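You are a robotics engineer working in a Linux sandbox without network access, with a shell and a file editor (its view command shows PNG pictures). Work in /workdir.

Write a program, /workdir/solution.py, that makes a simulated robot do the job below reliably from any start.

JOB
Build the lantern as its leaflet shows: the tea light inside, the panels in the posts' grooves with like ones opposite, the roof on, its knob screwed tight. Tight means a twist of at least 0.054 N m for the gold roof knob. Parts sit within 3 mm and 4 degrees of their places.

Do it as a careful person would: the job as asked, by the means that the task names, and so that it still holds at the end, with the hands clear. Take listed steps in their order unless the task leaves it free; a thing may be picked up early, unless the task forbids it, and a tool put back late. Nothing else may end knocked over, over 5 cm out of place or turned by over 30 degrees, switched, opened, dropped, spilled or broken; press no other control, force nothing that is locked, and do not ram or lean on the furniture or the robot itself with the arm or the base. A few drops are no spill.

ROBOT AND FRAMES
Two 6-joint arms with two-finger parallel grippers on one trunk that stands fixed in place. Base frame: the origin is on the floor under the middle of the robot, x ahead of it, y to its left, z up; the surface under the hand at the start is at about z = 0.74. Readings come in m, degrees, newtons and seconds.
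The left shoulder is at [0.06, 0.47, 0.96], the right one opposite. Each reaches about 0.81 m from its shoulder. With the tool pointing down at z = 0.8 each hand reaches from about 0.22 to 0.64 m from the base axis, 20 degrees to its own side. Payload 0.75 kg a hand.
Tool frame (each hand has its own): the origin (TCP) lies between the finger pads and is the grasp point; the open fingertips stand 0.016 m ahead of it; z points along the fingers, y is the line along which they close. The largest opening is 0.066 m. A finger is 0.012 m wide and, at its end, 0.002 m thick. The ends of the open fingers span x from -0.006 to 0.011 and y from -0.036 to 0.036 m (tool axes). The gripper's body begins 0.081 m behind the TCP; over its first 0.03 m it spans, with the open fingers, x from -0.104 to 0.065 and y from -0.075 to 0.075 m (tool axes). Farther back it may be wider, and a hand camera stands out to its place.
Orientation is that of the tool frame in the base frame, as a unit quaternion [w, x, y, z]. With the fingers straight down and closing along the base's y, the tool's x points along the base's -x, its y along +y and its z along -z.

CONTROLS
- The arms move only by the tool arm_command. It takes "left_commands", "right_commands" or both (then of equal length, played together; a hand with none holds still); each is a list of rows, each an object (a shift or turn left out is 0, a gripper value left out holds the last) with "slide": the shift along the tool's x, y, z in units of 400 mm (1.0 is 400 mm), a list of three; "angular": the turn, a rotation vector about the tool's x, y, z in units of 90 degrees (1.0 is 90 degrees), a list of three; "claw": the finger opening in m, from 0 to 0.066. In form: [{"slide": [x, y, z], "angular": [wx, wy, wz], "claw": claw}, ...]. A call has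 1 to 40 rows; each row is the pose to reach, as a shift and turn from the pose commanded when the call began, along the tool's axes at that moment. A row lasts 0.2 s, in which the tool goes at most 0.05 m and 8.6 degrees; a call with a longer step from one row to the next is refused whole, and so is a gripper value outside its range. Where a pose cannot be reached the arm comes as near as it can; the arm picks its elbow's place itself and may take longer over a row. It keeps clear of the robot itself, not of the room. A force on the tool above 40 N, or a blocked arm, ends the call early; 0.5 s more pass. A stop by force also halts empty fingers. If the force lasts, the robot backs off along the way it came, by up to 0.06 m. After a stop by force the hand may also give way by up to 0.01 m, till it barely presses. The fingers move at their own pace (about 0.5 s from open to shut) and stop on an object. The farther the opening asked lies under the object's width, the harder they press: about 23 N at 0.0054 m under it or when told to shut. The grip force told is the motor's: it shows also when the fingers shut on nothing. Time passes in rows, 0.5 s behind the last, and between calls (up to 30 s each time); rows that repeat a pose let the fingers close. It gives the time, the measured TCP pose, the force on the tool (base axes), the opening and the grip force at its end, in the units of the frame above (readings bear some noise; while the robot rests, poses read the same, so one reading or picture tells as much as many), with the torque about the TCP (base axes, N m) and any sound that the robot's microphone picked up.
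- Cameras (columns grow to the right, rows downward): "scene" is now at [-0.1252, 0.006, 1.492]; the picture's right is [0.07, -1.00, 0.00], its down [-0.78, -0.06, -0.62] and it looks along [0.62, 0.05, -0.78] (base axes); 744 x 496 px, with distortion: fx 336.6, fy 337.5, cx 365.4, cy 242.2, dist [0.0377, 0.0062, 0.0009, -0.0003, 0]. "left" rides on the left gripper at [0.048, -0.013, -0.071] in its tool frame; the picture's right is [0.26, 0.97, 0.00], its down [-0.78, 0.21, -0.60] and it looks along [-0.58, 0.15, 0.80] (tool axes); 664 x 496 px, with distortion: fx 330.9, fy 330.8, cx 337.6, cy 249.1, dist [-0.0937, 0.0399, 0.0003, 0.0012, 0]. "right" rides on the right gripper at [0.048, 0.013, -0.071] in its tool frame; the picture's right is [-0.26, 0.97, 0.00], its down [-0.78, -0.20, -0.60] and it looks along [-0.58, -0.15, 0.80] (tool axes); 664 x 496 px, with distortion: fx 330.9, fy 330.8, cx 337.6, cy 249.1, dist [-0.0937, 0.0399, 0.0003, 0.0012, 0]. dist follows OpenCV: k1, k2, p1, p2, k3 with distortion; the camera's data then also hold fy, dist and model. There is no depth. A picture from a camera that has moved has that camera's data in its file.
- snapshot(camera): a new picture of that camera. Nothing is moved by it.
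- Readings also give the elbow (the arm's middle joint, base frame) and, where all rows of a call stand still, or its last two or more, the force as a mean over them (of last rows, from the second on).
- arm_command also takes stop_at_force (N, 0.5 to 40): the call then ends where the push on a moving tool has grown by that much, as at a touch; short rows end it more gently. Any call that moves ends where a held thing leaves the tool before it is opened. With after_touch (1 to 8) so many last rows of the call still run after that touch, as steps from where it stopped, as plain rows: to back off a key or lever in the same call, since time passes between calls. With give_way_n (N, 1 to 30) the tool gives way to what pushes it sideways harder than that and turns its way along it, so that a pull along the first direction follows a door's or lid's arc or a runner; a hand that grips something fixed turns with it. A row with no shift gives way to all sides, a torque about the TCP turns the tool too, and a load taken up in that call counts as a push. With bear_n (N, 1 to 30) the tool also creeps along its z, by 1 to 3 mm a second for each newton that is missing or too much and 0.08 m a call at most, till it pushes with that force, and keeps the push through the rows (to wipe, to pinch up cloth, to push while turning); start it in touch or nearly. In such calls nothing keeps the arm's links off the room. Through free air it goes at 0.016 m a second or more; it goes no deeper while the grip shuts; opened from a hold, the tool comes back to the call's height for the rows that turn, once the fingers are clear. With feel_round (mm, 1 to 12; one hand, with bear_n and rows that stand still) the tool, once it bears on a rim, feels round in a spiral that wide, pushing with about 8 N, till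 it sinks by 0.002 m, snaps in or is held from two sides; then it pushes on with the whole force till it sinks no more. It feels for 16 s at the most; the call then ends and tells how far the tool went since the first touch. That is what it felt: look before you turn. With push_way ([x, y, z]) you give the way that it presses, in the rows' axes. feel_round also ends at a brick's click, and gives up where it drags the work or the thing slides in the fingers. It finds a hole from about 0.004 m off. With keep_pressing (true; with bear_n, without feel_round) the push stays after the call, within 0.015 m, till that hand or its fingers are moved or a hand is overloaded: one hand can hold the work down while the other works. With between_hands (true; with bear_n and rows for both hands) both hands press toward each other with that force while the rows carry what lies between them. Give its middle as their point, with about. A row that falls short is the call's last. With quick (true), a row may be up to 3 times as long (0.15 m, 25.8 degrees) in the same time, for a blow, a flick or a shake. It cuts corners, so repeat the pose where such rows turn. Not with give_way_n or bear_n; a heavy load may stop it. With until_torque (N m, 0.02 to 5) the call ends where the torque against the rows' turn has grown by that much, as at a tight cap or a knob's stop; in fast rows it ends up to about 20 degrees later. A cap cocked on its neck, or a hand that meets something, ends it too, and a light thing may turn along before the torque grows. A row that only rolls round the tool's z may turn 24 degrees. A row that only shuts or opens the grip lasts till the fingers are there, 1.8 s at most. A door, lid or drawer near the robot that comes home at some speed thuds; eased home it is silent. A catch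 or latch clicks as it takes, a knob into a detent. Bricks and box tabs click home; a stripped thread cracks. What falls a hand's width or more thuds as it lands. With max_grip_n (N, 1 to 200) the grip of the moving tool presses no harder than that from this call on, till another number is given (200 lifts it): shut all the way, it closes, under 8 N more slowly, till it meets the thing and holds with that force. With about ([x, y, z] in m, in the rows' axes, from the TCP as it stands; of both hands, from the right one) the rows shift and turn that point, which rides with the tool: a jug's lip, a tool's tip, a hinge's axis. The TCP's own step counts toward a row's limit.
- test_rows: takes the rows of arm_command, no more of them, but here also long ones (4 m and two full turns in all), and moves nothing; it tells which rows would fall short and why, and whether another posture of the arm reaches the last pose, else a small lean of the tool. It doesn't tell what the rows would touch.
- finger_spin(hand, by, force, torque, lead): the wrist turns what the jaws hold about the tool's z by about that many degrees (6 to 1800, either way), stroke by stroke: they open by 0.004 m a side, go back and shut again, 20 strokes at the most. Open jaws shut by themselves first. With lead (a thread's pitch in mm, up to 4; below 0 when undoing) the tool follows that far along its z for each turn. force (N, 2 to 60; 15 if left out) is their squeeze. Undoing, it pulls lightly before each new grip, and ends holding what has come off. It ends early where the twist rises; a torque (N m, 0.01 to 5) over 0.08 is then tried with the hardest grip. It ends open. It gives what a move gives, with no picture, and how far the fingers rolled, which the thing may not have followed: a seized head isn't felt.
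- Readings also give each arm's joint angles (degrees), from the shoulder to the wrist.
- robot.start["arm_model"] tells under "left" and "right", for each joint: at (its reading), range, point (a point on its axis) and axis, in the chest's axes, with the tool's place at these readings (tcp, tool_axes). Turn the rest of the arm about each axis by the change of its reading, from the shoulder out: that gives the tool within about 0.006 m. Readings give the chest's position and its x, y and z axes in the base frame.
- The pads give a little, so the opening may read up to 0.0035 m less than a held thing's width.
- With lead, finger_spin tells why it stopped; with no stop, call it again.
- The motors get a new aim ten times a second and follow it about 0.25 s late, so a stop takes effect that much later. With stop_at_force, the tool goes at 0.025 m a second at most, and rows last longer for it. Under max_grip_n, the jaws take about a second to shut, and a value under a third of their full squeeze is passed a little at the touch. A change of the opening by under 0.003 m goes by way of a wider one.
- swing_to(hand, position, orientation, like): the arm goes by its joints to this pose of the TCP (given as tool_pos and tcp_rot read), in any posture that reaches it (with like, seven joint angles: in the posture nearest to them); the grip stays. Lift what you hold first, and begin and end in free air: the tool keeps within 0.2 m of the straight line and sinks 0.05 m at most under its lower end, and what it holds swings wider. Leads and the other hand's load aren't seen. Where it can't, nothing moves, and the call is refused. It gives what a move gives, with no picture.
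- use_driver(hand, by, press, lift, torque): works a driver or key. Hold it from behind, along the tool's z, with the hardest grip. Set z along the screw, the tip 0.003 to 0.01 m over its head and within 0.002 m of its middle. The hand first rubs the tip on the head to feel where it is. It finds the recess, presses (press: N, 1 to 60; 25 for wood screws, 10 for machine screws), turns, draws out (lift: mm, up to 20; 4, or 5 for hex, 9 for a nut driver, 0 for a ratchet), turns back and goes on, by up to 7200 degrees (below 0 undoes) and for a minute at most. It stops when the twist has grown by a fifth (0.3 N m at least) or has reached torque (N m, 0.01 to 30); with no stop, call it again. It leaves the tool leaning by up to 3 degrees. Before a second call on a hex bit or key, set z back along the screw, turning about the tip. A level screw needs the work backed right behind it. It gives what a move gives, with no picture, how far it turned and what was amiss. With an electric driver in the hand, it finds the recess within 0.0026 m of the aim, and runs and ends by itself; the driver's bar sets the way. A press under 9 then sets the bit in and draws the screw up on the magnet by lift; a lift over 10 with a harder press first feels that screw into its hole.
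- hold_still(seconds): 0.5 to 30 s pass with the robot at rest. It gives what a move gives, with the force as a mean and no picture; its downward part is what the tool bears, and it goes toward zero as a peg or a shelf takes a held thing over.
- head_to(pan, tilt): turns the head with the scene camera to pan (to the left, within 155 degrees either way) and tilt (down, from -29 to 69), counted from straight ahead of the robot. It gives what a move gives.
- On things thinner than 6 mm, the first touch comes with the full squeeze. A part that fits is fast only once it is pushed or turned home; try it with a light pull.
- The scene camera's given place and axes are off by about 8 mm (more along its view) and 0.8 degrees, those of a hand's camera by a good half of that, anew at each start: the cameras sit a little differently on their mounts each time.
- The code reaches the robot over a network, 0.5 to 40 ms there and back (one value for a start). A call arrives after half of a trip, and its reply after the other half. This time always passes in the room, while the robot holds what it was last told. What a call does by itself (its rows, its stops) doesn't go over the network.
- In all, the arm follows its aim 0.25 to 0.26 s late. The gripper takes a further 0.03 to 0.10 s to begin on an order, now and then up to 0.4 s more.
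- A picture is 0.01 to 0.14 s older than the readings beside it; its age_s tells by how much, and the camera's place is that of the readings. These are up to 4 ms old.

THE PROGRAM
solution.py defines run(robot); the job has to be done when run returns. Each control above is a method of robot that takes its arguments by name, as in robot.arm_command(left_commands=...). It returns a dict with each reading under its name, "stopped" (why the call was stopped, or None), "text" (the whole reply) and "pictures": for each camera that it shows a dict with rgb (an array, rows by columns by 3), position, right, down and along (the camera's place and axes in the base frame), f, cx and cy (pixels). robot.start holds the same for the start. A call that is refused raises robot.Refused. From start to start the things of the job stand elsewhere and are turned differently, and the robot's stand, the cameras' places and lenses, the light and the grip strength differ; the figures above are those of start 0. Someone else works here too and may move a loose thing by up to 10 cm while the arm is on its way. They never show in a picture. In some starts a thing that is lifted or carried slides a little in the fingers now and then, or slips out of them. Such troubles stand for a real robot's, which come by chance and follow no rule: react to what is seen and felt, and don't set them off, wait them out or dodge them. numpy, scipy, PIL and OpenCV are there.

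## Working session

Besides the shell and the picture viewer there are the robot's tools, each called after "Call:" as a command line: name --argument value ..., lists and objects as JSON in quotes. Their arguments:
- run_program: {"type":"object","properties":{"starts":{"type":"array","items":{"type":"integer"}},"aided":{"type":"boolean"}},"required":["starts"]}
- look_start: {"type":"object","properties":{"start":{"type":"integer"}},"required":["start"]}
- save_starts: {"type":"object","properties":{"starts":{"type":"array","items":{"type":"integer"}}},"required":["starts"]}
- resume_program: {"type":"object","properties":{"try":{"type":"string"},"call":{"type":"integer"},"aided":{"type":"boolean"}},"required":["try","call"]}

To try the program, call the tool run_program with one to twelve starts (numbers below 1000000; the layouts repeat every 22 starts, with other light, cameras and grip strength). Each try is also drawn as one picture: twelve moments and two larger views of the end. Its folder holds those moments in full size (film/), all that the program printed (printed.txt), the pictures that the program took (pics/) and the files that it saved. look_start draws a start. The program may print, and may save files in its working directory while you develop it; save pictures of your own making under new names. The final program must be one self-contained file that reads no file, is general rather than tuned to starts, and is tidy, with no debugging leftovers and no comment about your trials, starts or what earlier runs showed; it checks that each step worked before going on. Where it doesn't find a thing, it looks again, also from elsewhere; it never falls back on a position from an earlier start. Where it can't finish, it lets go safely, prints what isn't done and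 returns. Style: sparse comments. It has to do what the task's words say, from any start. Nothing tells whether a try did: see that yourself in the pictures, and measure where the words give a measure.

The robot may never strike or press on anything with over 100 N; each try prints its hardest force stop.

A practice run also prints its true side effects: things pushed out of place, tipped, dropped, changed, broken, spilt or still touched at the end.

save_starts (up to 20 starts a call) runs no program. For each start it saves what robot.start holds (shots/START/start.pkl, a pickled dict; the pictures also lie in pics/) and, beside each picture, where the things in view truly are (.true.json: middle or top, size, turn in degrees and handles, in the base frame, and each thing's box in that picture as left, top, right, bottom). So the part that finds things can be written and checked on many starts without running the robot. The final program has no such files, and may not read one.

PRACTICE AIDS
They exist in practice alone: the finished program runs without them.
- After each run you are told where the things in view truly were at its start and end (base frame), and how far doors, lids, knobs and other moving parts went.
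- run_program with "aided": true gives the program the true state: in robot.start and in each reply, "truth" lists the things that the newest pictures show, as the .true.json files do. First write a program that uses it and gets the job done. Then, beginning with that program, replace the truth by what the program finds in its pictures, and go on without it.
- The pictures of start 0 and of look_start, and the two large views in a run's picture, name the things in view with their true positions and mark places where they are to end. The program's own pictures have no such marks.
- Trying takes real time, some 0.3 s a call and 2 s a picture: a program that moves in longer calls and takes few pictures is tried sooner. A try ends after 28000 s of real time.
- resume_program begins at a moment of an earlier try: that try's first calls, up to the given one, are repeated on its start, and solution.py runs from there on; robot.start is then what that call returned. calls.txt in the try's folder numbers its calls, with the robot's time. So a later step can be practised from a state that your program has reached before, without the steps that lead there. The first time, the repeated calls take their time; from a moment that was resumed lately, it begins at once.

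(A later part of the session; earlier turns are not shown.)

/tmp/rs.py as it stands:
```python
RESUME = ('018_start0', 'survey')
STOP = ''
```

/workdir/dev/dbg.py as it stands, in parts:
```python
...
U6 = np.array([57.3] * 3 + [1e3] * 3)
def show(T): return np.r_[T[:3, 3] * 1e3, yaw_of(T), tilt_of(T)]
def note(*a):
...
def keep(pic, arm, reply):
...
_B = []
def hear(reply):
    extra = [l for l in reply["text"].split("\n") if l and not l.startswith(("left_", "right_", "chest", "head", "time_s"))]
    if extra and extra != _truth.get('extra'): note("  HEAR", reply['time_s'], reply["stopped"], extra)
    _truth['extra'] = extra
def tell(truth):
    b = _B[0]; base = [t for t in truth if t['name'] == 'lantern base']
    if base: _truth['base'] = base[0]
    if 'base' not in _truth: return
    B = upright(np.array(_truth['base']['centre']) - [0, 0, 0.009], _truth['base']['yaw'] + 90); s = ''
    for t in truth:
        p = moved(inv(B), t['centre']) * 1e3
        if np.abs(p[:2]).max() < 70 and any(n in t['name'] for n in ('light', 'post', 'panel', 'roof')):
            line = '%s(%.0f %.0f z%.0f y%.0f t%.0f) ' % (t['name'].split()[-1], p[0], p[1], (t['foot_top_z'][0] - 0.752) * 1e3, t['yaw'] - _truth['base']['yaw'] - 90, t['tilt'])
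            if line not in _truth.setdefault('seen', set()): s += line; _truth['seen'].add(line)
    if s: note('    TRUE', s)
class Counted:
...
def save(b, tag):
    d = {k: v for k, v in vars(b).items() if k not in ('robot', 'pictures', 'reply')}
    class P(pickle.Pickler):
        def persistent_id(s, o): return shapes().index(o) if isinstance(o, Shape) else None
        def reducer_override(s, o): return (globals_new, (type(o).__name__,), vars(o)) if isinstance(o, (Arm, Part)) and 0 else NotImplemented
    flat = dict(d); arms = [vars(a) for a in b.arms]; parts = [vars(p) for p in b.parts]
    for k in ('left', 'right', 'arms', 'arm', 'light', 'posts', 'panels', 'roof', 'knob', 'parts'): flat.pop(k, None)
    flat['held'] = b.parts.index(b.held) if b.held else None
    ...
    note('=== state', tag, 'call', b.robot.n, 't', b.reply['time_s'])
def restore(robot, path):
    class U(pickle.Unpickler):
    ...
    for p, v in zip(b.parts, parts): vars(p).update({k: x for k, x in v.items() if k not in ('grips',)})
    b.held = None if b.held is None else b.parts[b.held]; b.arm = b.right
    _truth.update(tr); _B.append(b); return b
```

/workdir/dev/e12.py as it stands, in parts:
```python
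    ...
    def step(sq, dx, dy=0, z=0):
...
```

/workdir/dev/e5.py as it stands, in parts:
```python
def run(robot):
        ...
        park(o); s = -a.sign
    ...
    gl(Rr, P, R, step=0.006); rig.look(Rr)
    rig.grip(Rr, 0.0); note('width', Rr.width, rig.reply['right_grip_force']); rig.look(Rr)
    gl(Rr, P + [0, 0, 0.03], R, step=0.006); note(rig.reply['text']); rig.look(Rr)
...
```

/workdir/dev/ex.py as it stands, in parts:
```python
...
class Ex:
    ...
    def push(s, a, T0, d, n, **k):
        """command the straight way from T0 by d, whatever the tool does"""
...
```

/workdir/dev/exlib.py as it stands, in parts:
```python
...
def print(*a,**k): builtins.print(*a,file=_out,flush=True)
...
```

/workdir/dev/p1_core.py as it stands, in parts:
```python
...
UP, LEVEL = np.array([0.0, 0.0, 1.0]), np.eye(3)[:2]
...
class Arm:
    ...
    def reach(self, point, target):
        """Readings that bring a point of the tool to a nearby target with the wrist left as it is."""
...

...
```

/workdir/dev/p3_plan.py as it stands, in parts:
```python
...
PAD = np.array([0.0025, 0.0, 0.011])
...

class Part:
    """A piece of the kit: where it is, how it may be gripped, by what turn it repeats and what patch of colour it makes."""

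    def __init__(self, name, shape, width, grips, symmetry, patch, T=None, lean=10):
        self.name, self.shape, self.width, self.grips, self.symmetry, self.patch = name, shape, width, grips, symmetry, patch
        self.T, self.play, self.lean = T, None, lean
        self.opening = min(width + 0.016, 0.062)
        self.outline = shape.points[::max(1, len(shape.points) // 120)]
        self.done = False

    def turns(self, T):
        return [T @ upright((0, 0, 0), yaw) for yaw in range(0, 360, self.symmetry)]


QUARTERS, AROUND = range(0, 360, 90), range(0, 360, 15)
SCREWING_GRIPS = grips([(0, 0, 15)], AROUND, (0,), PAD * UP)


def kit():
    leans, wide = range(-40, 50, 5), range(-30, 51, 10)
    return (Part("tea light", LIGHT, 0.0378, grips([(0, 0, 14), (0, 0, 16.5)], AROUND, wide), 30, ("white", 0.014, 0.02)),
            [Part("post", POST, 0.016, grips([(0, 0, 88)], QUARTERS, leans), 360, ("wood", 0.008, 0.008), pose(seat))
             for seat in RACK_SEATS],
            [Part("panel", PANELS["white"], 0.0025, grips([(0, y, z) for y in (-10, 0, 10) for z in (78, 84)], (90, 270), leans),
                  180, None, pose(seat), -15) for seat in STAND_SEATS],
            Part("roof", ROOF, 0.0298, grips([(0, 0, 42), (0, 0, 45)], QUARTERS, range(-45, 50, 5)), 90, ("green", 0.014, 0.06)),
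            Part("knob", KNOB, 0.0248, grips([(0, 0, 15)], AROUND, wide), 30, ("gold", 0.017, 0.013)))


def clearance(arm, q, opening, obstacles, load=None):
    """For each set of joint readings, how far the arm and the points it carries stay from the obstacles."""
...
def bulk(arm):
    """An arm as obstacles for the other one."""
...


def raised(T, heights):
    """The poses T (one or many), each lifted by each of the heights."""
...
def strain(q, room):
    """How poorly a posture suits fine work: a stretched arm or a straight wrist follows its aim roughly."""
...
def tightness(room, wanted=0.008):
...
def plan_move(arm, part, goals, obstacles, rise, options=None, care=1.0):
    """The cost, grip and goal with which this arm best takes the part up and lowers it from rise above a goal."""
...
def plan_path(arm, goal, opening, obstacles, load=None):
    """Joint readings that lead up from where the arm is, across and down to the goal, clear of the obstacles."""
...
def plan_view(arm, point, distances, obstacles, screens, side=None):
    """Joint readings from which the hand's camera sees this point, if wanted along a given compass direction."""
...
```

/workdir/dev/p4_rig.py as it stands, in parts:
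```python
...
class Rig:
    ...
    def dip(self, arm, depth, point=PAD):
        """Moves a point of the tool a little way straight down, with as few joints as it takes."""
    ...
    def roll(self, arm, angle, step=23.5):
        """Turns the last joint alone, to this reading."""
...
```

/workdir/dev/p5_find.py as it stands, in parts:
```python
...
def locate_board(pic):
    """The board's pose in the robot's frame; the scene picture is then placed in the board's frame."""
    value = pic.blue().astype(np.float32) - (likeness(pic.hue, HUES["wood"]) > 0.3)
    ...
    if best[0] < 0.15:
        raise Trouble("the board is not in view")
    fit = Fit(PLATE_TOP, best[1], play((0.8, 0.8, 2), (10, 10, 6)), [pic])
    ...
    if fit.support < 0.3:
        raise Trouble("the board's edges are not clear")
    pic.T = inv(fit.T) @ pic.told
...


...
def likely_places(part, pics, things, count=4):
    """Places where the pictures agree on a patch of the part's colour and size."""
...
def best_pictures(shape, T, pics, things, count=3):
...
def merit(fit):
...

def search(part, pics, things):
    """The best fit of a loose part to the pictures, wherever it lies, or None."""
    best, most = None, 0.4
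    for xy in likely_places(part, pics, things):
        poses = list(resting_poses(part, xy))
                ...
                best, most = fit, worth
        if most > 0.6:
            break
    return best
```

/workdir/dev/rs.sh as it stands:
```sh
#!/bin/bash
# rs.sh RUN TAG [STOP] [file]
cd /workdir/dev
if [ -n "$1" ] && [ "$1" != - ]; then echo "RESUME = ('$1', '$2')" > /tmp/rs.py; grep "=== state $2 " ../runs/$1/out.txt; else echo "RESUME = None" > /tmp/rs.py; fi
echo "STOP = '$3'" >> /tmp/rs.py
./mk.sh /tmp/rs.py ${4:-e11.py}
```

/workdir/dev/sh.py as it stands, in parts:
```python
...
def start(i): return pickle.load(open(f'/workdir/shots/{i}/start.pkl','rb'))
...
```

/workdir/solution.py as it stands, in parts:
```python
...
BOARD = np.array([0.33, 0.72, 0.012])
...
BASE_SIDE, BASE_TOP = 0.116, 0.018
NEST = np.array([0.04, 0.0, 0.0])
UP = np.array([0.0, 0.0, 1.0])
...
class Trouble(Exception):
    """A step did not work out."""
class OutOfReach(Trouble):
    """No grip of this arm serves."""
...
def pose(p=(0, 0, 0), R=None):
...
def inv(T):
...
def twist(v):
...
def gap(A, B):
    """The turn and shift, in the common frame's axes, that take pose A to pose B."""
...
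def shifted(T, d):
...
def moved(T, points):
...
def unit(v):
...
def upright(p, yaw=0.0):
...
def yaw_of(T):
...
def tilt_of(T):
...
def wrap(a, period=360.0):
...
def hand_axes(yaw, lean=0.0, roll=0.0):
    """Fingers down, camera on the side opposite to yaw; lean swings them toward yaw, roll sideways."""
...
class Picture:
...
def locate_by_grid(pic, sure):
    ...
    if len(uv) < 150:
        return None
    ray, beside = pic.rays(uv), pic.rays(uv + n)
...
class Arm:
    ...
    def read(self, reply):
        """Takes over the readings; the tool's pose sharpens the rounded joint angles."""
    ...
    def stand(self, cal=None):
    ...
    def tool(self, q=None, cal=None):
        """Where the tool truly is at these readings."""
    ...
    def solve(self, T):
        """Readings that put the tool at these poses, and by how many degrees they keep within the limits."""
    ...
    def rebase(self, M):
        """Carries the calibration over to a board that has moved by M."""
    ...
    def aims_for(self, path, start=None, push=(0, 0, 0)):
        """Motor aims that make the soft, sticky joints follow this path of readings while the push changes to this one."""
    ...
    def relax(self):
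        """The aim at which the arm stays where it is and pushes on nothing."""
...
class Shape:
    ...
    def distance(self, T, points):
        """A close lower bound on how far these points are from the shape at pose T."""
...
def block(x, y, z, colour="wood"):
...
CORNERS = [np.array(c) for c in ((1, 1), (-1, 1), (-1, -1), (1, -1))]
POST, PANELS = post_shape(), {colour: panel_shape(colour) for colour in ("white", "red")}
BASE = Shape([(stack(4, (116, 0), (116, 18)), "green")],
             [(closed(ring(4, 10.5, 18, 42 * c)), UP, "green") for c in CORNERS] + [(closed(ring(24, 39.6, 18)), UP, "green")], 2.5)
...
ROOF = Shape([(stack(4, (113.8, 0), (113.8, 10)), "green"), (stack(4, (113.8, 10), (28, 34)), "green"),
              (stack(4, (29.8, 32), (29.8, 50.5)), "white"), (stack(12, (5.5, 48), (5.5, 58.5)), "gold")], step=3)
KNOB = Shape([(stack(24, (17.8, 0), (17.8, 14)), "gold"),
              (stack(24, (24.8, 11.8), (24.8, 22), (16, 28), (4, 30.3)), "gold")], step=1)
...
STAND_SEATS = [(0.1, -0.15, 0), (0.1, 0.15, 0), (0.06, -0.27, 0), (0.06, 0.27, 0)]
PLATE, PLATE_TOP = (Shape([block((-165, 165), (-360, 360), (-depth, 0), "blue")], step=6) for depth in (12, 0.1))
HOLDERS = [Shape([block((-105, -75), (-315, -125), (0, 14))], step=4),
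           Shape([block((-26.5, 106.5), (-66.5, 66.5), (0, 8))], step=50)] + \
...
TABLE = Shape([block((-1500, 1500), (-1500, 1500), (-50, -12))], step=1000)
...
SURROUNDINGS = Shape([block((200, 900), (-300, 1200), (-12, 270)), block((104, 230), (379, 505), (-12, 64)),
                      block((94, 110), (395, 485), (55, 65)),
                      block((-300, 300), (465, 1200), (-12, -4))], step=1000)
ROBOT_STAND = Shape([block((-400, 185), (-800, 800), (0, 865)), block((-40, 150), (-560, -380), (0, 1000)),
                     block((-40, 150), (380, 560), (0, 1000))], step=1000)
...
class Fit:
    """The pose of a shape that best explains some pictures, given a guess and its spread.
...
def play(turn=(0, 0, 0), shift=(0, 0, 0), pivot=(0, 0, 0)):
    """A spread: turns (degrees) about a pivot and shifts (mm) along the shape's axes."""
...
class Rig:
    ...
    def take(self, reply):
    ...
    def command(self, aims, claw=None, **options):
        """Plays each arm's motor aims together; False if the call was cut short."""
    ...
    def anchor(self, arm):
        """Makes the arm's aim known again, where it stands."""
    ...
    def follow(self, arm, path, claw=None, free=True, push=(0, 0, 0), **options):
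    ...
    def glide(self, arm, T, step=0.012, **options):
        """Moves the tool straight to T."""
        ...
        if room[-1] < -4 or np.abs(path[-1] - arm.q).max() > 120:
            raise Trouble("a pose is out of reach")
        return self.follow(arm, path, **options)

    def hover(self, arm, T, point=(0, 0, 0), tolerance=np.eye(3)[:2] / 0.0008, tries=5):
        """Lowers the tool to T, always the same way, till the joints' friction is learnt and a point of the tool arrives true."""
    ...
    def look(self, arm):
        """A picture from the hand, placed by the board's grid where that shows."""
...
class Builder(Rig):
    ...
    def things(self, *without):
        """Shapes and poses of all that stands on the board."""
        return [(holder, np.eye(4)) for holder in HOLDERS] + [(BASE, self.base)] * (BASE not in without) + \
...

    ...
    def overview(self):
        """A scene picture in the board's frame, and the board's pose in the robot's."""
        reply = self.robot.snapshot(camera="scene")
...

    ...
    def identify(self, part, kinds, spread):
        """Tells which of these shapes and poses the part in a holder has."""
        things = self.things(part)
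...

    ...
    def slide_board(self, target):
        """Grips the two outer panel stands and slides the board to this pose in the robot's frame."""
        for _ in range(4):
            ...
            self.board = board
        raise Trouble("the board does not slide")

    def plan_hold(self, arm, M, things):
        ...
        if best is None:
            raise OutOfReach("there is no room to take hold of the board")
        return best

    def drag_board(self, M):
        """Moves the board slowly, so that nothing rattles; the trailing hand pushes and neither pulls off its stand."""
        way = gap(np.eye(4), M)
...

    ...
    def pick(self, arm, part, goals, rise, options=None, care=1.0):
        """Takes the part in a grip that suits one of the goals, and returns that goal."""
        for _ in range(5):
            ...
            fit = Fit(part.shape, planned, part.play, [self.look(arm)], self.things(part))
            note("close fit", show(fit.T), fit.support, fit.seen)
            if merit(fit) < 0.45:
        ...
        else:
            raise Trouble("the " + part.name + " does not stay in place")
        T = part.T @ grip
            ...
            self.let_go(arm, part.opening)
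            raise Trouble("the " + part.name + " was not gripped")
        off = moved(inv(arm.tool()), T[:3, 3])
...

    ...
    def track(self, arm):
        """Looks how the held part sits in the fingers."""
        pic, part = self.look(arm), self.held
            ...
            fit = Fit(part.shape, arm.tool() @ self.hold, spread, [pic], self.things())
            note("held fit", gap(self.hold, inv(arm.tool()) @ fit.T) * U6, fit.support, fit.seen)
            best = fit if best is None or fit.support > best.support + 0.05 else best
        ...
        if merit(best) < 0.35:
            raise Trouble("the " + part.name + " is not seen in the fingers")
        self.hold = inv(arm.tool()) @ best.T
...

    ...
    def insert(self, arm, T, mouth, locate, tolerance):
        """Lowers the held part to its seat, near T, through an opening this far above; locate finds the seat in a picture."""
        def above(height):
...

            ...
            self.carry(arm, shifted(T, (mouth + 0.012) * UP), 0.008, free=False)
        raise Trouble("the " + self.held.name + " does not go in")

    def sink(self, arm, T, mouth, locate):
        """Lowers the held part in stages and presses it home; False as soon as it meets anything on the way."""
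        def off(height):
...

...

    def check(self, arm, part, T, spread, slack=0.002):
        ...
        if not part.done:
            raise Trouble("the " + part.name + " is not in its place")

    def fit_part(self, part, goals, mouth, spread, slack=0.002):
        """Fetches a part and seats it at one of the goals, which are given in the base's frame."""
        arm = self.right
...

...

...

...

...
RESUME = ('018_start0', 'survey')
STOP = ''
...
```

```bash
cd /workdir/dev; cp p6_build.py old_p6.txt; cat > p6_build.py <<'EOF'


# ---------------------------------------------------------------- the work place

WORK_PLACE, LONGEST_SLIDE = np.array([0.39, -0.25]), np.array([0.078, 0.33])
BOARD_DRAG, HOLD_OPENING = 11.0, 0.032
STANDING_POST, STANDING_PANEL = play((1, 1, 2), (0.6, 0.6, 0)), play((0.5, 2, 1), (0.7, 2.5, 0))
ANYHOW = play((3, 3, 4), (3, 3, 5))
# points of the board to look at, and the compass direction to look along
VIEWS = {"left": (((0.04, 0.03), -30), ((0.0, 0.06), -110), ((0.12, 0.24), 100), ((-0.08, 0.25), 170)),
         "right": (((0.04, -0.03), 30), ((0.0, -0.06), 110), ((0.12, -0.22), -100), ((-0.08, -0.22), 170), ((-0.09, -0.2), -20))}


class Bench(Rig):
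    """Knows what stands where, and moves the arms and the board among it."""

    def __init__(self, robot):
        super().__init__(robot)
        self.light, self.posts, self.panels, self.roof, self.knob = kit()
        self.parts = [self.light, *self.posts, *self.panels, self.roof, self.knob]
        self.loose = [self.roof, self.light, self.knob]
        self.base, self.arm = pose(NEST), self.right
        self.board = self.home = self.held = self.hold = None

    def things(self, *without):
        """Shapes and poses of all that stands on the board."""
        return [(holder, np.eye(4)) for holder in HOLDERS] + [(BASE, self.base)] * (BASE not in without) + \
            [(part.shape, part.T) for part in self.parts if part.T is not None and part not in without and part is not self.held]

    def furniture(self, arm):
        return [(ROBOT_STAND, arm.stand()), (SURROUNDINGS, inv(self.board) @ self.home)]

    def obstacles(self, arm, *without):
        return self.things(*without) + self.furniture(arm) + [(PLATE, np.eye(4)), (TABLE, np.eye(4))]

    def other(self, arm):
        return self.left if arm is self.right else self.right

    def travel(self, arm, q, claw=None):
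        load = None if self.held is None else moved(self.hold, self.held.outline)
        obstacles = self.obstacles(arm) + bulk(self.other(arm))
        self.follow(arm, plan_path(arm, q, max(arm.width, claw or 0), obstacles, load), claw)

    def park(self, *arms):
        for arm in arms:
            q = arm.solve(arm.stand() @ pose([0.29, -0.56 * arm.sign, 1.03], hand_axes(0)))[0]
            if np.abs(q - arm.q).max() > 5:
                self.travel(arm, q)

    def use(self, arm):
        """Takes the other arm out of this one's way."""
        self.park(self.other(arm))
        self.arm = arm
        return arm

    def view(self, arm, point, side=None):
        self.use(arm)
        self.travel(arm, plan_view(arm, np.asarray(point), (0.27, 0.32), self.obstacles(arm), self.things(), side), 0.066)
        return self.look(arm)

    def overview(self):
        """A scene picture in the board's frame, and the board's pose in the robot's."""
        for pan in (0, -20, 20, 0):
            reply = self.robot.snapshot(camera="scene")
            pic = Picture(reply["pictures"]["scene"])
            board = locate_board(pic)
            keep(pic, None, reply)
            if board is not None:
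                return pic, board
            self.robot.head_to(pan=pan, tilt=50)
        raise Trouble("the project board is not in view")

    # ---- finding the kit

    def survey(self):
        board = locate_board(Picture(self.robot.start["pictures"]["scene"]))
        self.anchor_board(self.overview()[1] if board is None else board)
        self.park(*sorted(self.arms, key=lambda arm: -abs(arm.tool()[1, 3])))
        pic, board = self.overview()
        self.anchor_board(board)
        pics = [pic] + [self.view(arm, (*xy, 0), side) for arm in self.arms for xy, side in VIEWS[arm.name]]
        for post in self.posts:
            self.identify(post, [(POST, upright(post.T[:3, 3], yaw)) for yaw in QUARTERS], STANDING_POST, pics)
        for panel in self.panels:
            self.identify(panel, [(shape, panel.T) for shape in PANELS.values()], STANDING_PANEL, pics)
        for part in self.loose:
            self.settle(part, search(part, pics, self.things(part)))
        for part in self.loose:
            if part.T is None:
                self.find(part)

    def anchor_board(self, board):
        self.board = self.home = board
        for arm in self.arms:
            arm.told_stand = inv(board)

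    def identify(self, part, kinds, spread, pics):
        """Tells which of these shapes and poses the part in a holder has."""
        things = self.things(part)
        for side in (0, 120, -120, None):
            views = best_pictures(part.shape, part.T, pics, things, 4)
            fits = [Fit(shape, T, spread, views, things) for shape, T in kinds]
            best = max(fits, key=lambda fit: fit.score - 0.55 * fit.seen)
            part.shape = kinds[fits.index(best)][0]
            note("kinds", np.array([fit.score - 0.55 * fit.seen for fit in fits]))
            if best.support > 0.4:
                return self.settle(part, best)
            if side is not None:
                pics.append(self.view(self.left if part.T[1, 3] > 0 else self.right, moved(part.T, part.shape.middle), side))
        self.settle(part, None)

    def settle(self, part, fit):
        part.T, part.play = (fit.T, fit.given) if fit else (None, None)
        note("found", part.name, fit and show(fit.T), fit and fit.support)
        return fit is not None

    def find(self, part):
        """Looks for a part where it was last, then from above, then all over the board."""
        last, part.T, pics = part.T, None, []
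        things = self.things()
        if last is not None:
            point = moved(last, part.shape.middle)
            arm = self.left if moved(self.board, point)[1] > 0.05 else self.right
            part.T = last
            pics = [self.view(arm, point, side) for side in (70, -70)]
            part.T = None
            fit = Fit(part.shape, last, ANYHOW, pics, things)
            note("local fit", show(fit.T), fit.support, fit.seen)
            if merit(fit) > 0.6 and (part not in self.loose or part.seated(fit.T, 3)):
                return self.settle(part, fit)
            if self.settle(part, search(part, pics, things, 0.6)):
                return
        self.park(self.arm, self.other(self.arm))
        pics.append(self.overview()[0])
        for arm in (self.right, self.left):
            pics += [self.view(arm, (*xy, 0), side) for xy, side in VIEWS[arm.name]]
            if self.settle(part, search(part, pics, things, 0.55 if arm is self.right else 0.4)):
                return
        raise Trouble("the " + part.name + " is nowhere to be seen")

    # ---- sliding the board

    def work_place(self):
        """The board's pose at which the right arm reaches everything with a well bent elbow."""
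        return upright(np.r_[np.maximum(WORK_PLACE, self.home[:2, 3] - LONGEST_SLIDE), self.home[2, 3]])

    def hinders_slide(self, part):
        """Whether a loose part would not ride along on the board, or is in the way of a hand."""
        foot = np.abs(moved(part.T, part.shape.solids[0])[:, :2]).max(0) - BOARD[:2] / 2
        inside = BOARD[:2] / 2 - np.abs(part.T[:2, 3])
        if tilt_of(part.T) > 3 or part.T[2, 3] < -0.004 or (foot > 0.3 * inside).any():
            return True
        M, fixed = inv(self.board) @ self.work_place(), self.things(*self.loose)
        return any(self.plan_hold(arm, M, fixed + [(part.shape, part.T)])[0] > self.plan_hold(arm, M, fixed)[0] + 1.5
                   for arm in self.arms)

    def slide_board(self, target):
        """Grips the two outer panel stands and slides the board to this pose in the robot's frame."""
        for _ in range(4):
            M = inv(self.board) @ target
            if np.linalg.norm(M[:2, 3]) < 0.02 and abs(yaw_of(M)) < 4:
                return
            holds = {arm: self.plan_hold(arm, M, self.things())[1] for arm in (self.arm, self.other(self.arm))}
            if any(T is None for T in holds.values()):
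                raise Trouble("there is no room to take hold of the board")
            for arm, T in holds.items():
                self.travel(arm, arm.solve(shifted(T, 0.05 * UP))[0], HOLD_OPENING)
                self.look(arm)
            try:
                for arm, T in holds.items():
                    self.glide(arm, shifted(T, 0.008 * UP))
                    self.glide(arm, T, 0.004)
                    note("at hold", gap(T, arm.tool()) * U6)
                self.drag_board(M)
            except Trouble as trouble:
                print("Sliding the board:", trouble)
            self.command({arm: np.linspace(arm.aim, arm.relax(), 4) for arm in self.arms})
            self.command({arm: [arm.aim] for arm in self.arms}, HOLD_OPENING)
            for arm in self.arms:
                self.glide(arm, shifted(arm.tool(), 0.14 * UP), 0.02)
            board = self.overview()[1]
            for arm in self.arms:
                arm.rebase(inv(self.board) @ board)
            self.board = board
        raise Trouble("the board does not slide")

    def plan_hold(self, arm, M, things):
        """The cost and tool pose with which this hand best grips its stand for a move of the board by M."""
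        x, y, _ = max(STAND_SEATS, key=lambda seat: -arm.sign * seat[1])
        things, furniture = things[len(HOLDERS):], self.furniture(arm)
        best, least = None, np.inf
        for lean, out in itertools.product(range(0, 45, 5), np.arange(-0.02, 0.0251, 0.0025)):
            T = pose((x, y - arm.sign * out, 0.004 + lean * 1e-4), hand_axes(90 * arm.sign, lean)) @ pose((-PAD[0], 0, -0.016))
            q, room = arm.solve(np.vstack([raised(T, (0, 0.015, 0.03, 0.06)), [M @ T]]))
            free = min(clearance(arm, q[:4], HOLD_OPENING, things).min(), clearance(arm, q, HOLD_OPENING, furniture).min() + 0.002)
            cost = tightness(free, 0.02) + 0.2 * strain(q, room).mean() + 5 * abs(out)
            if room.min() > 0 and cost < least:
                best, least = T, cost
        return least, best

    def drag_board(self, M):
        """Moves the board slowly, so that nothing rattles; the trailing hand pushes and neither pulls off its stand."""
        way = gap(np.eye(4), M)
        steps = math.ceil(max(np.linalg.norm(way[3:]), 0.3 * abs(way[2])) / 0.004)
        x, y, _ = unit(way[3:]) * BOARD_DRAG
        self.command({arm: [arm.aim] for arm in self.arms}, 0, max_grip_n=200)
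        paths = {arm: arm.solve(np.array([twist(way * k / steps) for k in range(steps + 1)]) @ arm.tool())[0] for arm in self.arms}
        for rows in [[0] * 4] + [range(k, min(k + 12, steps) + 1) for k in range(0, steps, 12)]:
            if not all(0.015 < arm.width < 0.024 for arm in self.arms):
                raise Trouble("a hand has lost its stand")
            self.command({arm: arm.aims_for(path[rows][1:], path[rows][0], (x / 2, arm.sign * (2 + max(arm.sign * y, 0)), 2))
                          for arm, path in paths.items()})
            note("  push", *[x for arm, path in paths.items() for x in (gap(arm.tool(path[rows][-1]), arm.tool())[3:] * 1e3, arm.force.round(), arm.width * 1e3)])


# ---------------------------------------------------------------- taking and placing

class Handler(Bench):
    """Takes parts up, carries them and puts them down with the arm in use."""

    def pick(self, part, goals, rise, options=None, care=1.0, slack=0.0012):
        """Takes the part in a grip that suits one of the goals, and returns that goal."""
        arm, confirmed = self.arm, False
        for _ in range(5):
            cost, grip, goal = plan_move(arm, part, goals, self.obstacles(arm, part), rise, options, care)
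            if grip is None:
                raise OutOfReach("the " + part.name + " is out of reach")
            note("plan", arm.name, part.name, cost, show(part.T), "->", show(goal), "lean", -math.degrees(math.asin(grip[2, 0])), "q", arm.solve(goal @ grip)[0].round(), moved(grip, PAD) * 1e3)
            planned = part.T
            self.travel(self.use(arm), arm.solve(shifted(planned @ grip, 0.04 * UP))[0], part.opening)
            fit = Fit(part.shape, planned, part.play, [self.look(arm)], self.things(part))
            note("close fit", show(fit.T), fit.support, fit.seen)
            if merit(fit) > 0.45:
                part.T = fit.T
            elif not confirmed:
                self.find(part)
                confirmed = np.linalg.norm(part.T[:3, 3] - planned[:3, 3]) < 0.004
                continue
            if np.linalg.norm(gap(planned, part.T) * ([0.06] * 3 + [1] * 3)) < 0.006:
                break
        else:
            raise Trouble("the " + part.name + " does not stay in place")
        T = part.T @ grip
        self.glide(arm, shifted(T, 0.015 * UP))
        self.hover(arm, T, PAD * UP, LEVEL / slack, 4)
        self.grip(arm, 0)
        note("width", arm.width * 1e3, gap(T, arm.tool()) * U6)
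        if not part.fills(arm.width):
            raise Trouble("the " + part.name + " was not gripped")
        self.held, self.hold = part, pose(moved(inv(arm.tool()), T[:3, 3]) * [1, 0, 1]) @ inv(grip)
        self.glide(arm, shifted(arm.tool(), 0.03 * UP), 0.008)
        return goal

    def let_go(self, opening):
        arm = self.arm
        if arm.push.any():
            self.follow(arm, [arm.q], free=False)
        if self.held:
            self.held.T, self.held = self.carried(), None
        self.grip(arm, opening)
        self.glide(arm, shifted(arm.tool(), 0.045 * UP))

    def carried(self):
        return self.arm.tool() @ self.hold

    def over(self, T, height):
        """The tool pose that has the held part this far above T."""
        return shifted(T, height * UP) @ inv(self.hold)

    def carry(self, T, height, step=0.007):
        """Moves the held part straight to this height above T, and tells how far off it stays."""
        self.glide(self.arm, self.over(T, height), step, free=False)
        note("  carry", height * 1e3, gap(shifted(T, height * UP), self.carried()) * U6, self.arm.force.round(), round(self.arm.width * 1e3, 1))
        return self.carried()[:3, 3] - T[:3, 3] - height * UP

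    def track(self):
        """Looks how the held part sits in the fingers."""
        pic, part = self.look(self.arm), self.held
        R, p = self.hold[:3, :3], self.hold[:3, 3]
        to_part = np.block([[R.T, np.zeros((3, 3))], [-R.T @ np.cross(np.eye(3), p), R.T]])
        still, slid = (Fit(part.shape, self.carried(), to_part @ play((1.2, 2.5 * k, 1.2), (1.5 * k, 0.6, 1.5 * k), PAD), [pic], self.things())
                       for k in (1, 3.5))
        best = slid if slid.score > 1.03 * still.score else still
        note("held fit", best is slid, gap(self.hold, inv(self.arm.tool()) @ best.T) * U6, best.support, best.seen, slid.score / max(still.score, 1))
        if merit(best) < 0.35 or not part.fills(self.arm.width):
            raise Trouble("the " + part.name + " is not seen in the fingers")
        self.hold = inv(self.arm.tool()) @ best.T
        return pic

    def refit(self, shape, T, spread, pic, *without):
        """Where a thing that should be near T shows in the picture."""
        fit = Fit(shape, T, spread, [pic], self.things(*without) + ([(self.held.shape, self.carried())] if self.held else []))
        note("refit", gap(T, fit.T) * U6, fit.support, fit.seen)
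        return fit.T if merit(fit) > 0.45 else T

    def insert(self, T, mouth, locate, tolerance):
        """Lowers the held part to its seat, near T, through an opening this far above; locate finds the seat in a picture."""
        self.travel(self.arm, self.arm.solve(self.over(T, mouth + 0.02))[0])
        for _ in range(12):
            T = locate(self.track())
            self.align(T, mouth + 0.003, locate, tolerance)
            T = locate(self.track())
            if np.linalg.norm(tolerance @ (self.carried() - T)[:3, 3]) > 1:
                self.align(T, mouth + 0.003, locate, tolerance)
            if self.enters(T, mouth, locate) and self.sinks(T, mouth):
                return T
            self.carry(T, mouth + 0.012, 0.008)
        raise Trouble("the " + self.held.name + " does not go in")

    def align(self, T, height, locate, tolerance):
        self.hover(self.arm, self.over(T, height), self.hold[:3, 3], tolerance)

    def enters(self, T, mouth, locate):
        """Dips the held part into the opening and tells whether it met nothing."""
        arm, depth = self.arm, T[2, 3] + mouth - 0.005
        free = arm.force[2]
        self.dip(arm, self.carried()[2, 3] - depth, self.hold[:3, 3])
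        short = self.carried()[2, 3] - depth
        note("  probe", gap(shifted(T, (mouth - 0.005) * UP), self.carried()) * U6, free, arm.force.round())
        if short > (0.0008 if arm.force[2] > free + 3.5 else 0.0028):
            return False
        if self.held not in self.panels:
            return True
        # a panel that catches turns in the fingers or tips a post before any force shows
        hold, seat = self.hold, locate(self.track())
        slip = np.linalg.norm(moved(hold, self.held.outline) - moved(self.hold, self.held.outline), axis=1).max()
        note("slip", slip * 1e3, gap(T, seat) * U6)
        return slip < 0.002 and np.linalg.norm(gap(T, seat)[3:]) < 0.0012

    def sinks(self, T, mouth):
        """Lowers the held part in stages and presses it home; False as soon as it meets anything on the way."""
        arm = self.arm
        for height in (0.08, 0.06, 0.03, 0.002):
            if height < mouth - 0.007:
                off = self.carry(T, height)
                if height > 0.002 and max(off[2], np.linalg.norm(off[:2])) > 0.004:
                    return False
        for force in (3, 7):
            self.glide(arm, shifted(arm.tool(), -min(self.carried()[2, 3] - T[2, 3], 0.002) * UP), 0.001, free=False, push=-force * UP)
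            note("  press", force, gap(T, self.carried()) * U6, arm.force.round())
            if self.carried()[2, 3] - T[2, 3] < 0.0015:
                return True
            self.track()
        return self.carried()[2, 3] - T[2, 3] < 0.003

    def set_down(self, T):
        part = self.held
        self.travel(self.arm, self.arm.solve(self.over(T, 0.03))[0])
        self.track()
        self.hover(self.arm, self.over(T, 0.018), self.hold[:3, 3], LEVEL / 0.001, 3)
        for height in (0.01, 0.004, -0.0005):
            if self.carry(T, height, 0.003)[2] > 0.004:
                break
        self.let_go(part.opening)
        part.T = T

    def free_spots(self, part):
        """Places on the board with room for a loose part and the fingers, the handiest first."""
        xy = np.array(list(itertools.product(np.arange(-0.13, 0.14, 0.02), np.arange(-0.1, 0.3, 0.02))))
        radius = np.linalg.norm(part.shape.corners[:, :2], axis=1).max()
        room = np.min([shape.distance(T, np.c_[xy, np.full(len(xy), 0.006)]) for shape, T in self.things(part)], 0) - radius
        costs = np.linalg.norm(xy - part.spot, axis=1) + 4 * np.maximum(0.04 - room, 0)
        costs[(room < 0.006) | (np.abs(xy) + 0.75 * radius + 0.005 > BOARD[:2] / 2).any(1)
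              | (np.linalg.norm(xy - part.T[:2, 3], axis=1) < 0.03)] = np.inf
        while costs.min() < np.inf:
            best = xy[costs.argmin()]
            yield np.r_[best, 0]
            costs[np.linalg.norm(xy - best, axis=1) < 0.035] = np.inf

    def set_aside(self, part):
        """Stands a loose part on a free spot of the board, with whichever arm does that best."""
        for spot in itertools.islice(self.free_spots(part), 6):
            goals = part.turns(pose(spot))
            costs = [plan_move(arm, part, goals, self.obstacles(arm, part), 0.03, care=0.2)[0] for arm in self.arms]
            note("aside", part.name, spot * 1e3, np.array(costs))
            if min(costs) < np.inf:
                self.use(self.arms[int(np.argmin(costs))])
                self.set_down(self.pick(part, goals, 0.03, care=0.2))
                part.play = play((0, 0, 3 * (part is self.roof)), (3, 3, 0))
                return self.settle(part, Fit(part.shape, part.T, part.play, [self.look(self.arm)], self.things(part)))
        raise OutOfReach("no arm reaches the " + part.name)

    def recover(self, part):
        """After a mishap: keeps the part if it is still held, else frees the hand and looks for it."""
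        arm = self.arm
        if self.held:
            self.grip(arm, 0)
            if part.fills(arm.width):
                return self.glide(arm, shifted(arm.tool(), 0.015 * UP), 0.005, free=False)
        self.let_go(max(part.opening, arm.width))
        self.find(part)
EOF
cat > p7_job.py <<'EOF'


# ---------------------------------------------------------------- the lantern

LIGHT_SEAT, POST_SEAT, PANEL_SEAT, POST_TOP, ROOF_SEAT = 0.012, 0.005, 0.018, 0.118, 0.1115
KNOB_SEAT, THREAD_START, STUD_TOP, KNOB_WAIST = 0.0505, 0.0574, 0.0585, 0.0165
WIND, KNOB_SQUEEZE = 160.0, 5.0
RESTING_ROOF = play((1, 1, 1), (0.8, 0.8, 1.2))


class Builder(Handler):
    def fit_part(self, part, goals, mouth, spread):
        """Fetches a part and seats it at one of the goals, which are given in the base's frame."""
        if self.held is not part:
            self.use(self.right)
            part.goal = inv(self.base) @ self.pick(part, [self.base @ T for T in goals], mouth + 0.02)

        def on_base(pic):
            self.base = self.refit(BASE, self.base, play((0, 0, 0.3), (0.4, 0.4, 0)), pic, BASE)
            return self.base @ part.goal

        def in_grooves(pic):
            T, mouths = self.base @ part.goal, []
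            for side in (-1, 1):
                post = min(self.posts, key=lambda p: np.linalg.norm(p.T[:3, 3] - moved(T, (0, 0.042 * side, 0))))
                seen = self.refit(POST, post.T, play((0.4, 0.4, 1), (0.4, 0.4, 0)), pic, post)
                mouths.append(min(moved(seen, [(-0.0065, 0, 0.113), (0, -0.0065, 0.113)]), key=lambda p: np.linalg.norm(p - T[:3, 3])))
            x, y, _ = mouths[1] - mouths[0]
            return upright(np.r_[np.mean(mouths, 0)[:2], T[2, 3]], math.degrees(math.atan2(-x, y)))

        T = self.base @ part.goal
        if part in self.panels:
            part.seat = self.insert(T, mouth, in_grooves, T[:3, :2].T / [[0.0006], [0.001]])
        else:
            part.seat = self.insert(T, mouth, on_base, LEVEL / 0.0008)
        self.let_go(part.width + 0.012)
        fit = Fit(part.shape, part.seat, spread, [self.look(self.arm)], self.things(part))
        note("check", part.name, gap(part.seat, fit.T) * U6, fit.support, fit.seen)
        part.T, part.play = fit.T, spread
        if merit(fit) < 0.4 or not part.seated(fit.T):
            raise Trouble("the " + part.name + " is not in its place")

    def vacant(self, goals):
        taken = np.array([part.T[:2, 3] for part in self.parts if part.done] + [(1, 1)])
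        return [T for T in goals if np.linalg.norm(taken - (self.base @ T)[:2, 3], axis=1).min() > 0.01]

    def put_light(self, light):
        self.fit_part(light, light.turns(pose(UP * LIGHT_SEAT)), BASE_TOP - LIGHT_SEAT, play((4, 4, 0), (1.5, 1.5, 2)))

    def put_post(self, post):
        goals = [upright(np.r_[0.042 * corner, POST_SEAT], 90 * k) for k, corner in enumerate(CORNERS)]
        self.fit_part(post, self.vacant(goals), BASE_TOP - POST_SEAT, play((1.5, 1.5, 2), (0.5, 0.5, 4)))

    def put_panel(self, panel):
        yaw = 0 if panel.shape is PANELS["white"] else 90
        goals = [upright((0, 0, 0), yaw + turn) @ pose((0.042, 0, PANEL_SEAT)) for turn in (0, 180)]
        self.fit_part(panel, [T for goal in self.vacant(goals) for T in panel.turns(goal)], POST_TOP - PANEL_SEAT,
                      play((1, 1.5, 1), (1, 1, 4)))

    def put_roof(self, roof):
        self.fit_part(roof, roof.turns(pose(UP * ROOF_SEAT)), POST_TOP - ROOF_SEAT, play((2, 2, 2), (2, 2, 3)))

    # ---- the knob

    def put_knob(self, knob):
        if self.held or np.linalg.norm(knob.T[:3, 3] - moved(self.roof.T, THREAD_START * UP)) > 0.01:
            self.start_thread(knob)
        self.tighten(knob)

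    def wound_back(self, point, target):
        """The upright tool pose, with the wrist wound back for a stroke, that has a point of the tool at the target."""
        arm, yaw = self.right, 0.0
        for _ in range(2):
            T = pose(target - hand_axes(yaw) @ point, hand_axes(yaw))
            yaw += wrap(arm.solve(T)[0][5] + WIND)
        return pose(target - hand_axes(yaw) @ point, hand_axes(yaw))

    def start_thread(self, knob):
        """Sets the knob on the stud and turns it until a light pull lifts the roof along."""
        arm, roof = self.right, self.roof
        if not self.held:
            self.use(arm)
            self.pick(knob, knob.turns(roof.T @ pose(STUD_TOP * UP)), 0.02, SCREWING_GRIPS, slack=0.0005)

        def above(height):
            return self.wound_back(self.hold[:3, 3], moved(roof.T, (STUD_TOP + height) * UP))

        self.travel(arm, arm.solve(above(0.02))[0])
        for _ in range(8):
            for _ in range(2):
                roof.T = self.refit(ROOF, roof.T, RESTING_ROOF, self.track(), roof)
                if np.linalg.norm((above(0.003) - arm.tool())[:3, 3] / [0.0006, 0.0006, 0.002]) > 1:
                    self.hover(arm, above(0.003), self.hold[:3, 3], LEVEL / 0.0005)
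            note("knob hold", self.hold[:3, 3] * 1e3, tilt_of(self.hold))
            self.dip(arm, self.carried()[2, 3] - moved(roof.T, THREAD_START * UP)[2] + 0.002, self.hold[:3, 3])
            note("  on stud", moved(inv(roof.T), self.carried()[:3, 3]) * 1e3, arm.force.round())
            self.roll(arm, WIND)
            note("  turned", moved(inv(roof.T), self.carried()[:3, 3]) * 1e3, arm.force.round(), arm.torque)
            self.dip(arm, -0.004, self.hold[:3, 3])
            pulled = self.refit(ROOF, shifted(roof.T, 0.002 * UP), play((1, 1, 1), (0.8, 0.8, 2.5)), self.track(), roof)
            height = moved(inv(pulled), self.carried()[:3, 3])[2]
            note("  pulled", moved(inv(roof.T), self.carried()[:3, 3]) * 1e3, height * 1e3, arm.force.round())
            if height < STUD_TOP:
                self.dip(arm, pulled[2, 3] - roof.T[2, 3] + 0.001, self.hold[:3, 3])
                knob.T, self.held = roof.T @ pose(height * UP), None
                return
            self.dip(arm, -0.008, self.hold[:3, 3])
            self.roll(arm, -WIND)
        raise Trouble("the knob's thread does not take")

    def tighten(self, knob):
        """Turns the knob stroke by stroke; the light squeeze lets the fingers slip before the thread is harmed."""
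        arm, roof, pad, down = self.right, self.roof, PAD * UP, 0
        if np.linalg.norm(moved(arm.tool(), pad) - knob.T[:3, 3]) > 0.025:
            self.travel(self.use(arm), arm.solve(self.wound_back(pad, moved(knob.T, 0.05 * UP)))[0], knob.opening)
        for _ in range(16):
            self.grip(arm, knob.opening)
            self.roll(arm, -WIND)
            pic = self.look(arm)
            roof.T = self.refit(ROOF, roof.T, RESTING_ROOF, pic, roof)
            height = moved(inv(roof.T), knob.T[:3, 3])[2]
            knob.T = self.refit(KNOB, roof.T @ pose(height * UP), play((0, 0, 0), (0.5, 0.5, 1.5)), pic, knob)
            height = moved(inv(roof.T), knob.T[:3, 3])[2]
            down += height < KNOB_SEAT + 0.001
            target = moved(knob.T, KNOB_WAIST * UP)
            note("stroke", height * 1e3, (target - moved(arm.tool(), pad)) * 1e3, arm.torque)
            if down > 2:
                knob.seat = roof.T @ pose(KNOB_SEAT * UP)
                return experiment(self)
            if np.linalg.norm((target - moved(arm.tool(), pad)) / [0.0008, 0.0008, 0.0025]) > 1:
                self.hover(arm, self.wound_back(pad, target), pad, LEVEL / 0.0006)
            self.grip(arm, 0, KNOB_SQUEEZE)
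            self.roll(arm, WIND)
            note("  twist", arm.torque, arm.aim[5] - arm.q[5], arm.force.round(), arm.width * 1e3, self.reply["right_grip_force"])
        raise Trouble("the knob does not come down")

    # ---- the whole job

    def persist(self, part, step):
        """Tries a step again after each mishap; False if the part stays out of reach."""
        aside = False
        for _ in range(7):
            try:
                if part.T is None and not self.held:
                    self.find(part)
                if aside:
                    aside = False
                    self.set_aside(part)
                return step(part)
            except OutOfReach as trouble:
                note("TROUBLE", trouble)
                if part not in self.loose or step == self.set_aside:
                    raise
                aside = True
            except (Trouble, self.robot.Refused) as trouble:
                note("TROUBLE", trouble)
                print("Trying again:", trouble)
                self.recover(part)
                if not self.held and part is not self.knob and part.seated(part.T):
                    return
        raise Trouble("the " + part.name + " could not be placed")

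    def prepare(self):
        for part in self.loose:
            if self.hinders_slide(part):
                self.persist(part, self.set_aside)
        self.slide_board(self.work_place())

    def steps(self):
        panels = sorted(self.panels, key=lambda panel: panel.shape is PANELS["red"])
        return [(self.light, self.put_light), *((post, self.put_post) for post in self.posts),
                *((panel, self.put_panel) for panel in panels), (self.roof, self.put_roof), (self.knob, self.put_knob)]

    def place(self, part, step):
        self.persist(part, step)
        part.done = True
        if part in self.posts:
            part.T = upright(np.r_[part.T[:2, 3], POST_SEAT], yaw_of(part.T))

    def move_back(self):
        self.slide_board(shifted(self.home, [-0.008, -0.012, 0]))
        self.park(*self.arms)
EOF
python3 - <<'EOF'
import re
s=open('p3_plan.py').read()
old=s[s.index('class Part:'):s.index('QUARTERS, AROUND')]
new='''class Part:
    """A piece of the kit: where it is, how it may be gripped, by what turn it repeats and what patch of colour it makes."""

    def __init__(self, name, shape, width, grips, symmetry, patch, T=None, spot=None, lean=10):
        self.name, self.shape, self.width, self.grips, self.symmetry, self.patch = name, shape, width, grips, symmetry, patch
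        self.T, self.spot, self.lean = T, spot, lean
        self.opening = min(width + 0.016, 0.062)
        self.outline = shape.points[::max(1, len(shape.points) // 120)]
        self.play = self.goal = self.seat = None
        self.done = False

    def turns(self, T):
        return [T @ upright((0, 0, 0), yaw) for yaw in range(0, 360, self.symmetry)]

    def fills(self, opening):
        return max(self.width - 0.0045, 0.0006) < opening < self.width + 0.003

    def seated(self, T, slack=1):
        return self.seat is not None and tilt_of(T) < 3 * slack and \\
            np.linalg.norm(moved(T, self.shape.middle) - moved(self.seat, self.shape.middle)) < 0.0028 * slack


'''
s=s.replace(old,new)
s=s.replace('''30, ("white", 0.014, 0.02)),''','''30, ("white", 0.014, 0.02),
                 spot=(-0.09, 0)),''')
s=s.replace('180, None, pose(seat), -15)','180, None, pose(seat), lean=-15)')
s=s.replace('''90, ("green", 0.014, 0.06)),''','''90, ("green", 0.014, 0.06),
                 spot=(-0.085, 0.17)),''')
s=s.replace('''30, ("gold", 0.017, 0.013)))''','''30, ("gold", 0.017, 0.013), spot=(-0.085, 0.07)))''')
open('p3_plan.py','w').write(s)
s=open('p5_find.py').read()
s=s.replace('''"""The board's pose in the robot's frame; the scene picture is then placed in the board's frame."""''','''"""The board's pose in the robot's frame, or None; the scene picture is then placed in the board's frame."""''')
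s=s.replace('''raise Trouble("the board is not in view")''','return None').replace('''raise Trouble("the board's edges are not clear")''','return None')
s=s.replace('''def search(part, pics, things):
    """The best fit of a loose part to the pictures, wherever it lies, or None."""
    best, most = None, 0.4
    for xy in likely_places(part, pics, things):''','''def search(part, pics, things, most=0.4):
    """The best fit of a loose part to the pictures, wherever it lies, or None."""
    best = None
    for xy in likely_places(part, pics, things) if part.patch else ():''')
s=s.replace("        if most > 0.6:\n","        if best and most > 0.6:\n")
open('p5_find.py','w').write(s)
s=open('dbg.py').read()
s=s.replace('''("left_", "right_", "chest", "head", "time_s"))]''','''("left_", "right_", "chest", "head", "time_s")) and "joints allow a turn" not in l]''')
s=s.replace("('light', 'post', 'panel', 'roof')):","('light', 'post', 'panel', 'roof', 'knob')):")
s=s.replace("'%s(%.0f %.0f z%.0f y%.0f t%.0f) '","'%s(%.0f %.0f z%.0f y%.0f t%.0f) '")
s=s.replace("'arm', 'light', 'posts', 'panels', 'roof', 'knob', 'parts'): flat.pop(k, None)","'arm', 'light', 'posts', 'panels', 'roof', 'knob', 'parts', 'loose'): flat.pop(k, None)")
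s=s.replace("    b.held = None if b.held","    b.loose = [b.roof, b.light, b.knob]\n    b.held = None if b.held")
open('dbg.py','w').write(s)
EOF
cat > e11.py <<'EOF'


def knob_truth(b):
    r = b.robot.snapshot(camera="right")
    return [(t['name'].split()[-1], t['centre'], t['yaw'], t['tilt']) for t in r.get('truth') or [] if 'roof' in t['name']]

def experiment(b):
    arm = b.right
    note("X start", knob_truth(b))
    for k in range(3):
        b.roll(arm, arm.aim[5] + 20); note("X free", arm.torque, arm.aim[5] - arm.q[5])
    for force in (3, 5, 8, 12, 200):
        b.grip(arm, 0.04); b.roll(arm, -WIND); b.grip(arm, 0, force)
        for k in range(3):
            b.roll(arm, arm.aim[5] + 20); note("X", force, b.reply["right_grip_force"], arm.torque, arm.aim[5] - arm.q[5], arm.force.round())
        b.grip(arm, 0.04); note("X after", force, knob_truth(b))
    b.roll(arm, -WIND)
    r = b.robot.finger_spin(hand="right", by=180, torque=0.08, lead=1.0); b.take(r); note(r["text"]); note("X spin", knob_truth(b))
    b.anchor(arm)
    b.let_go(0.045)


def run(robot):
    if RESUME: b = restore(robot, '/workdir/runs/%s/state_%s.pkl' % RESUME)
    else: b = Builder(Counted(robot)); _B.append(b)
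    names = ['survey', 'in', 'light', 'post0', 'post1', 'post2', 'post3', 'panel0', 'panel1', 'panel2', 'panel3', 'roof', 'knob', 'back']
    for k, name in list(enumerate(names))[names.index(RESUME[1]) + 1 if RESUME else 0:]:
        try:
            if name == 'survey': b.survey()
            elif name == 'in': b.prepare()
            elif name == 'back': b.move_back()
            else: b.place(*b.steps()[k - 2])
        except Exception:
            import traceback; note(traceback.format_exc()); save(b, 'crash'); raise
        save(b, name)
        if name == STOP: return
EOF
./rs.sh - - ; python3 -c "import ast;ast.parse(open('../solution.py').read())"; python3 -m pyflakes ../solution.py 2>&1 | head
```

```text
python3.13: No module named pyflakes
```

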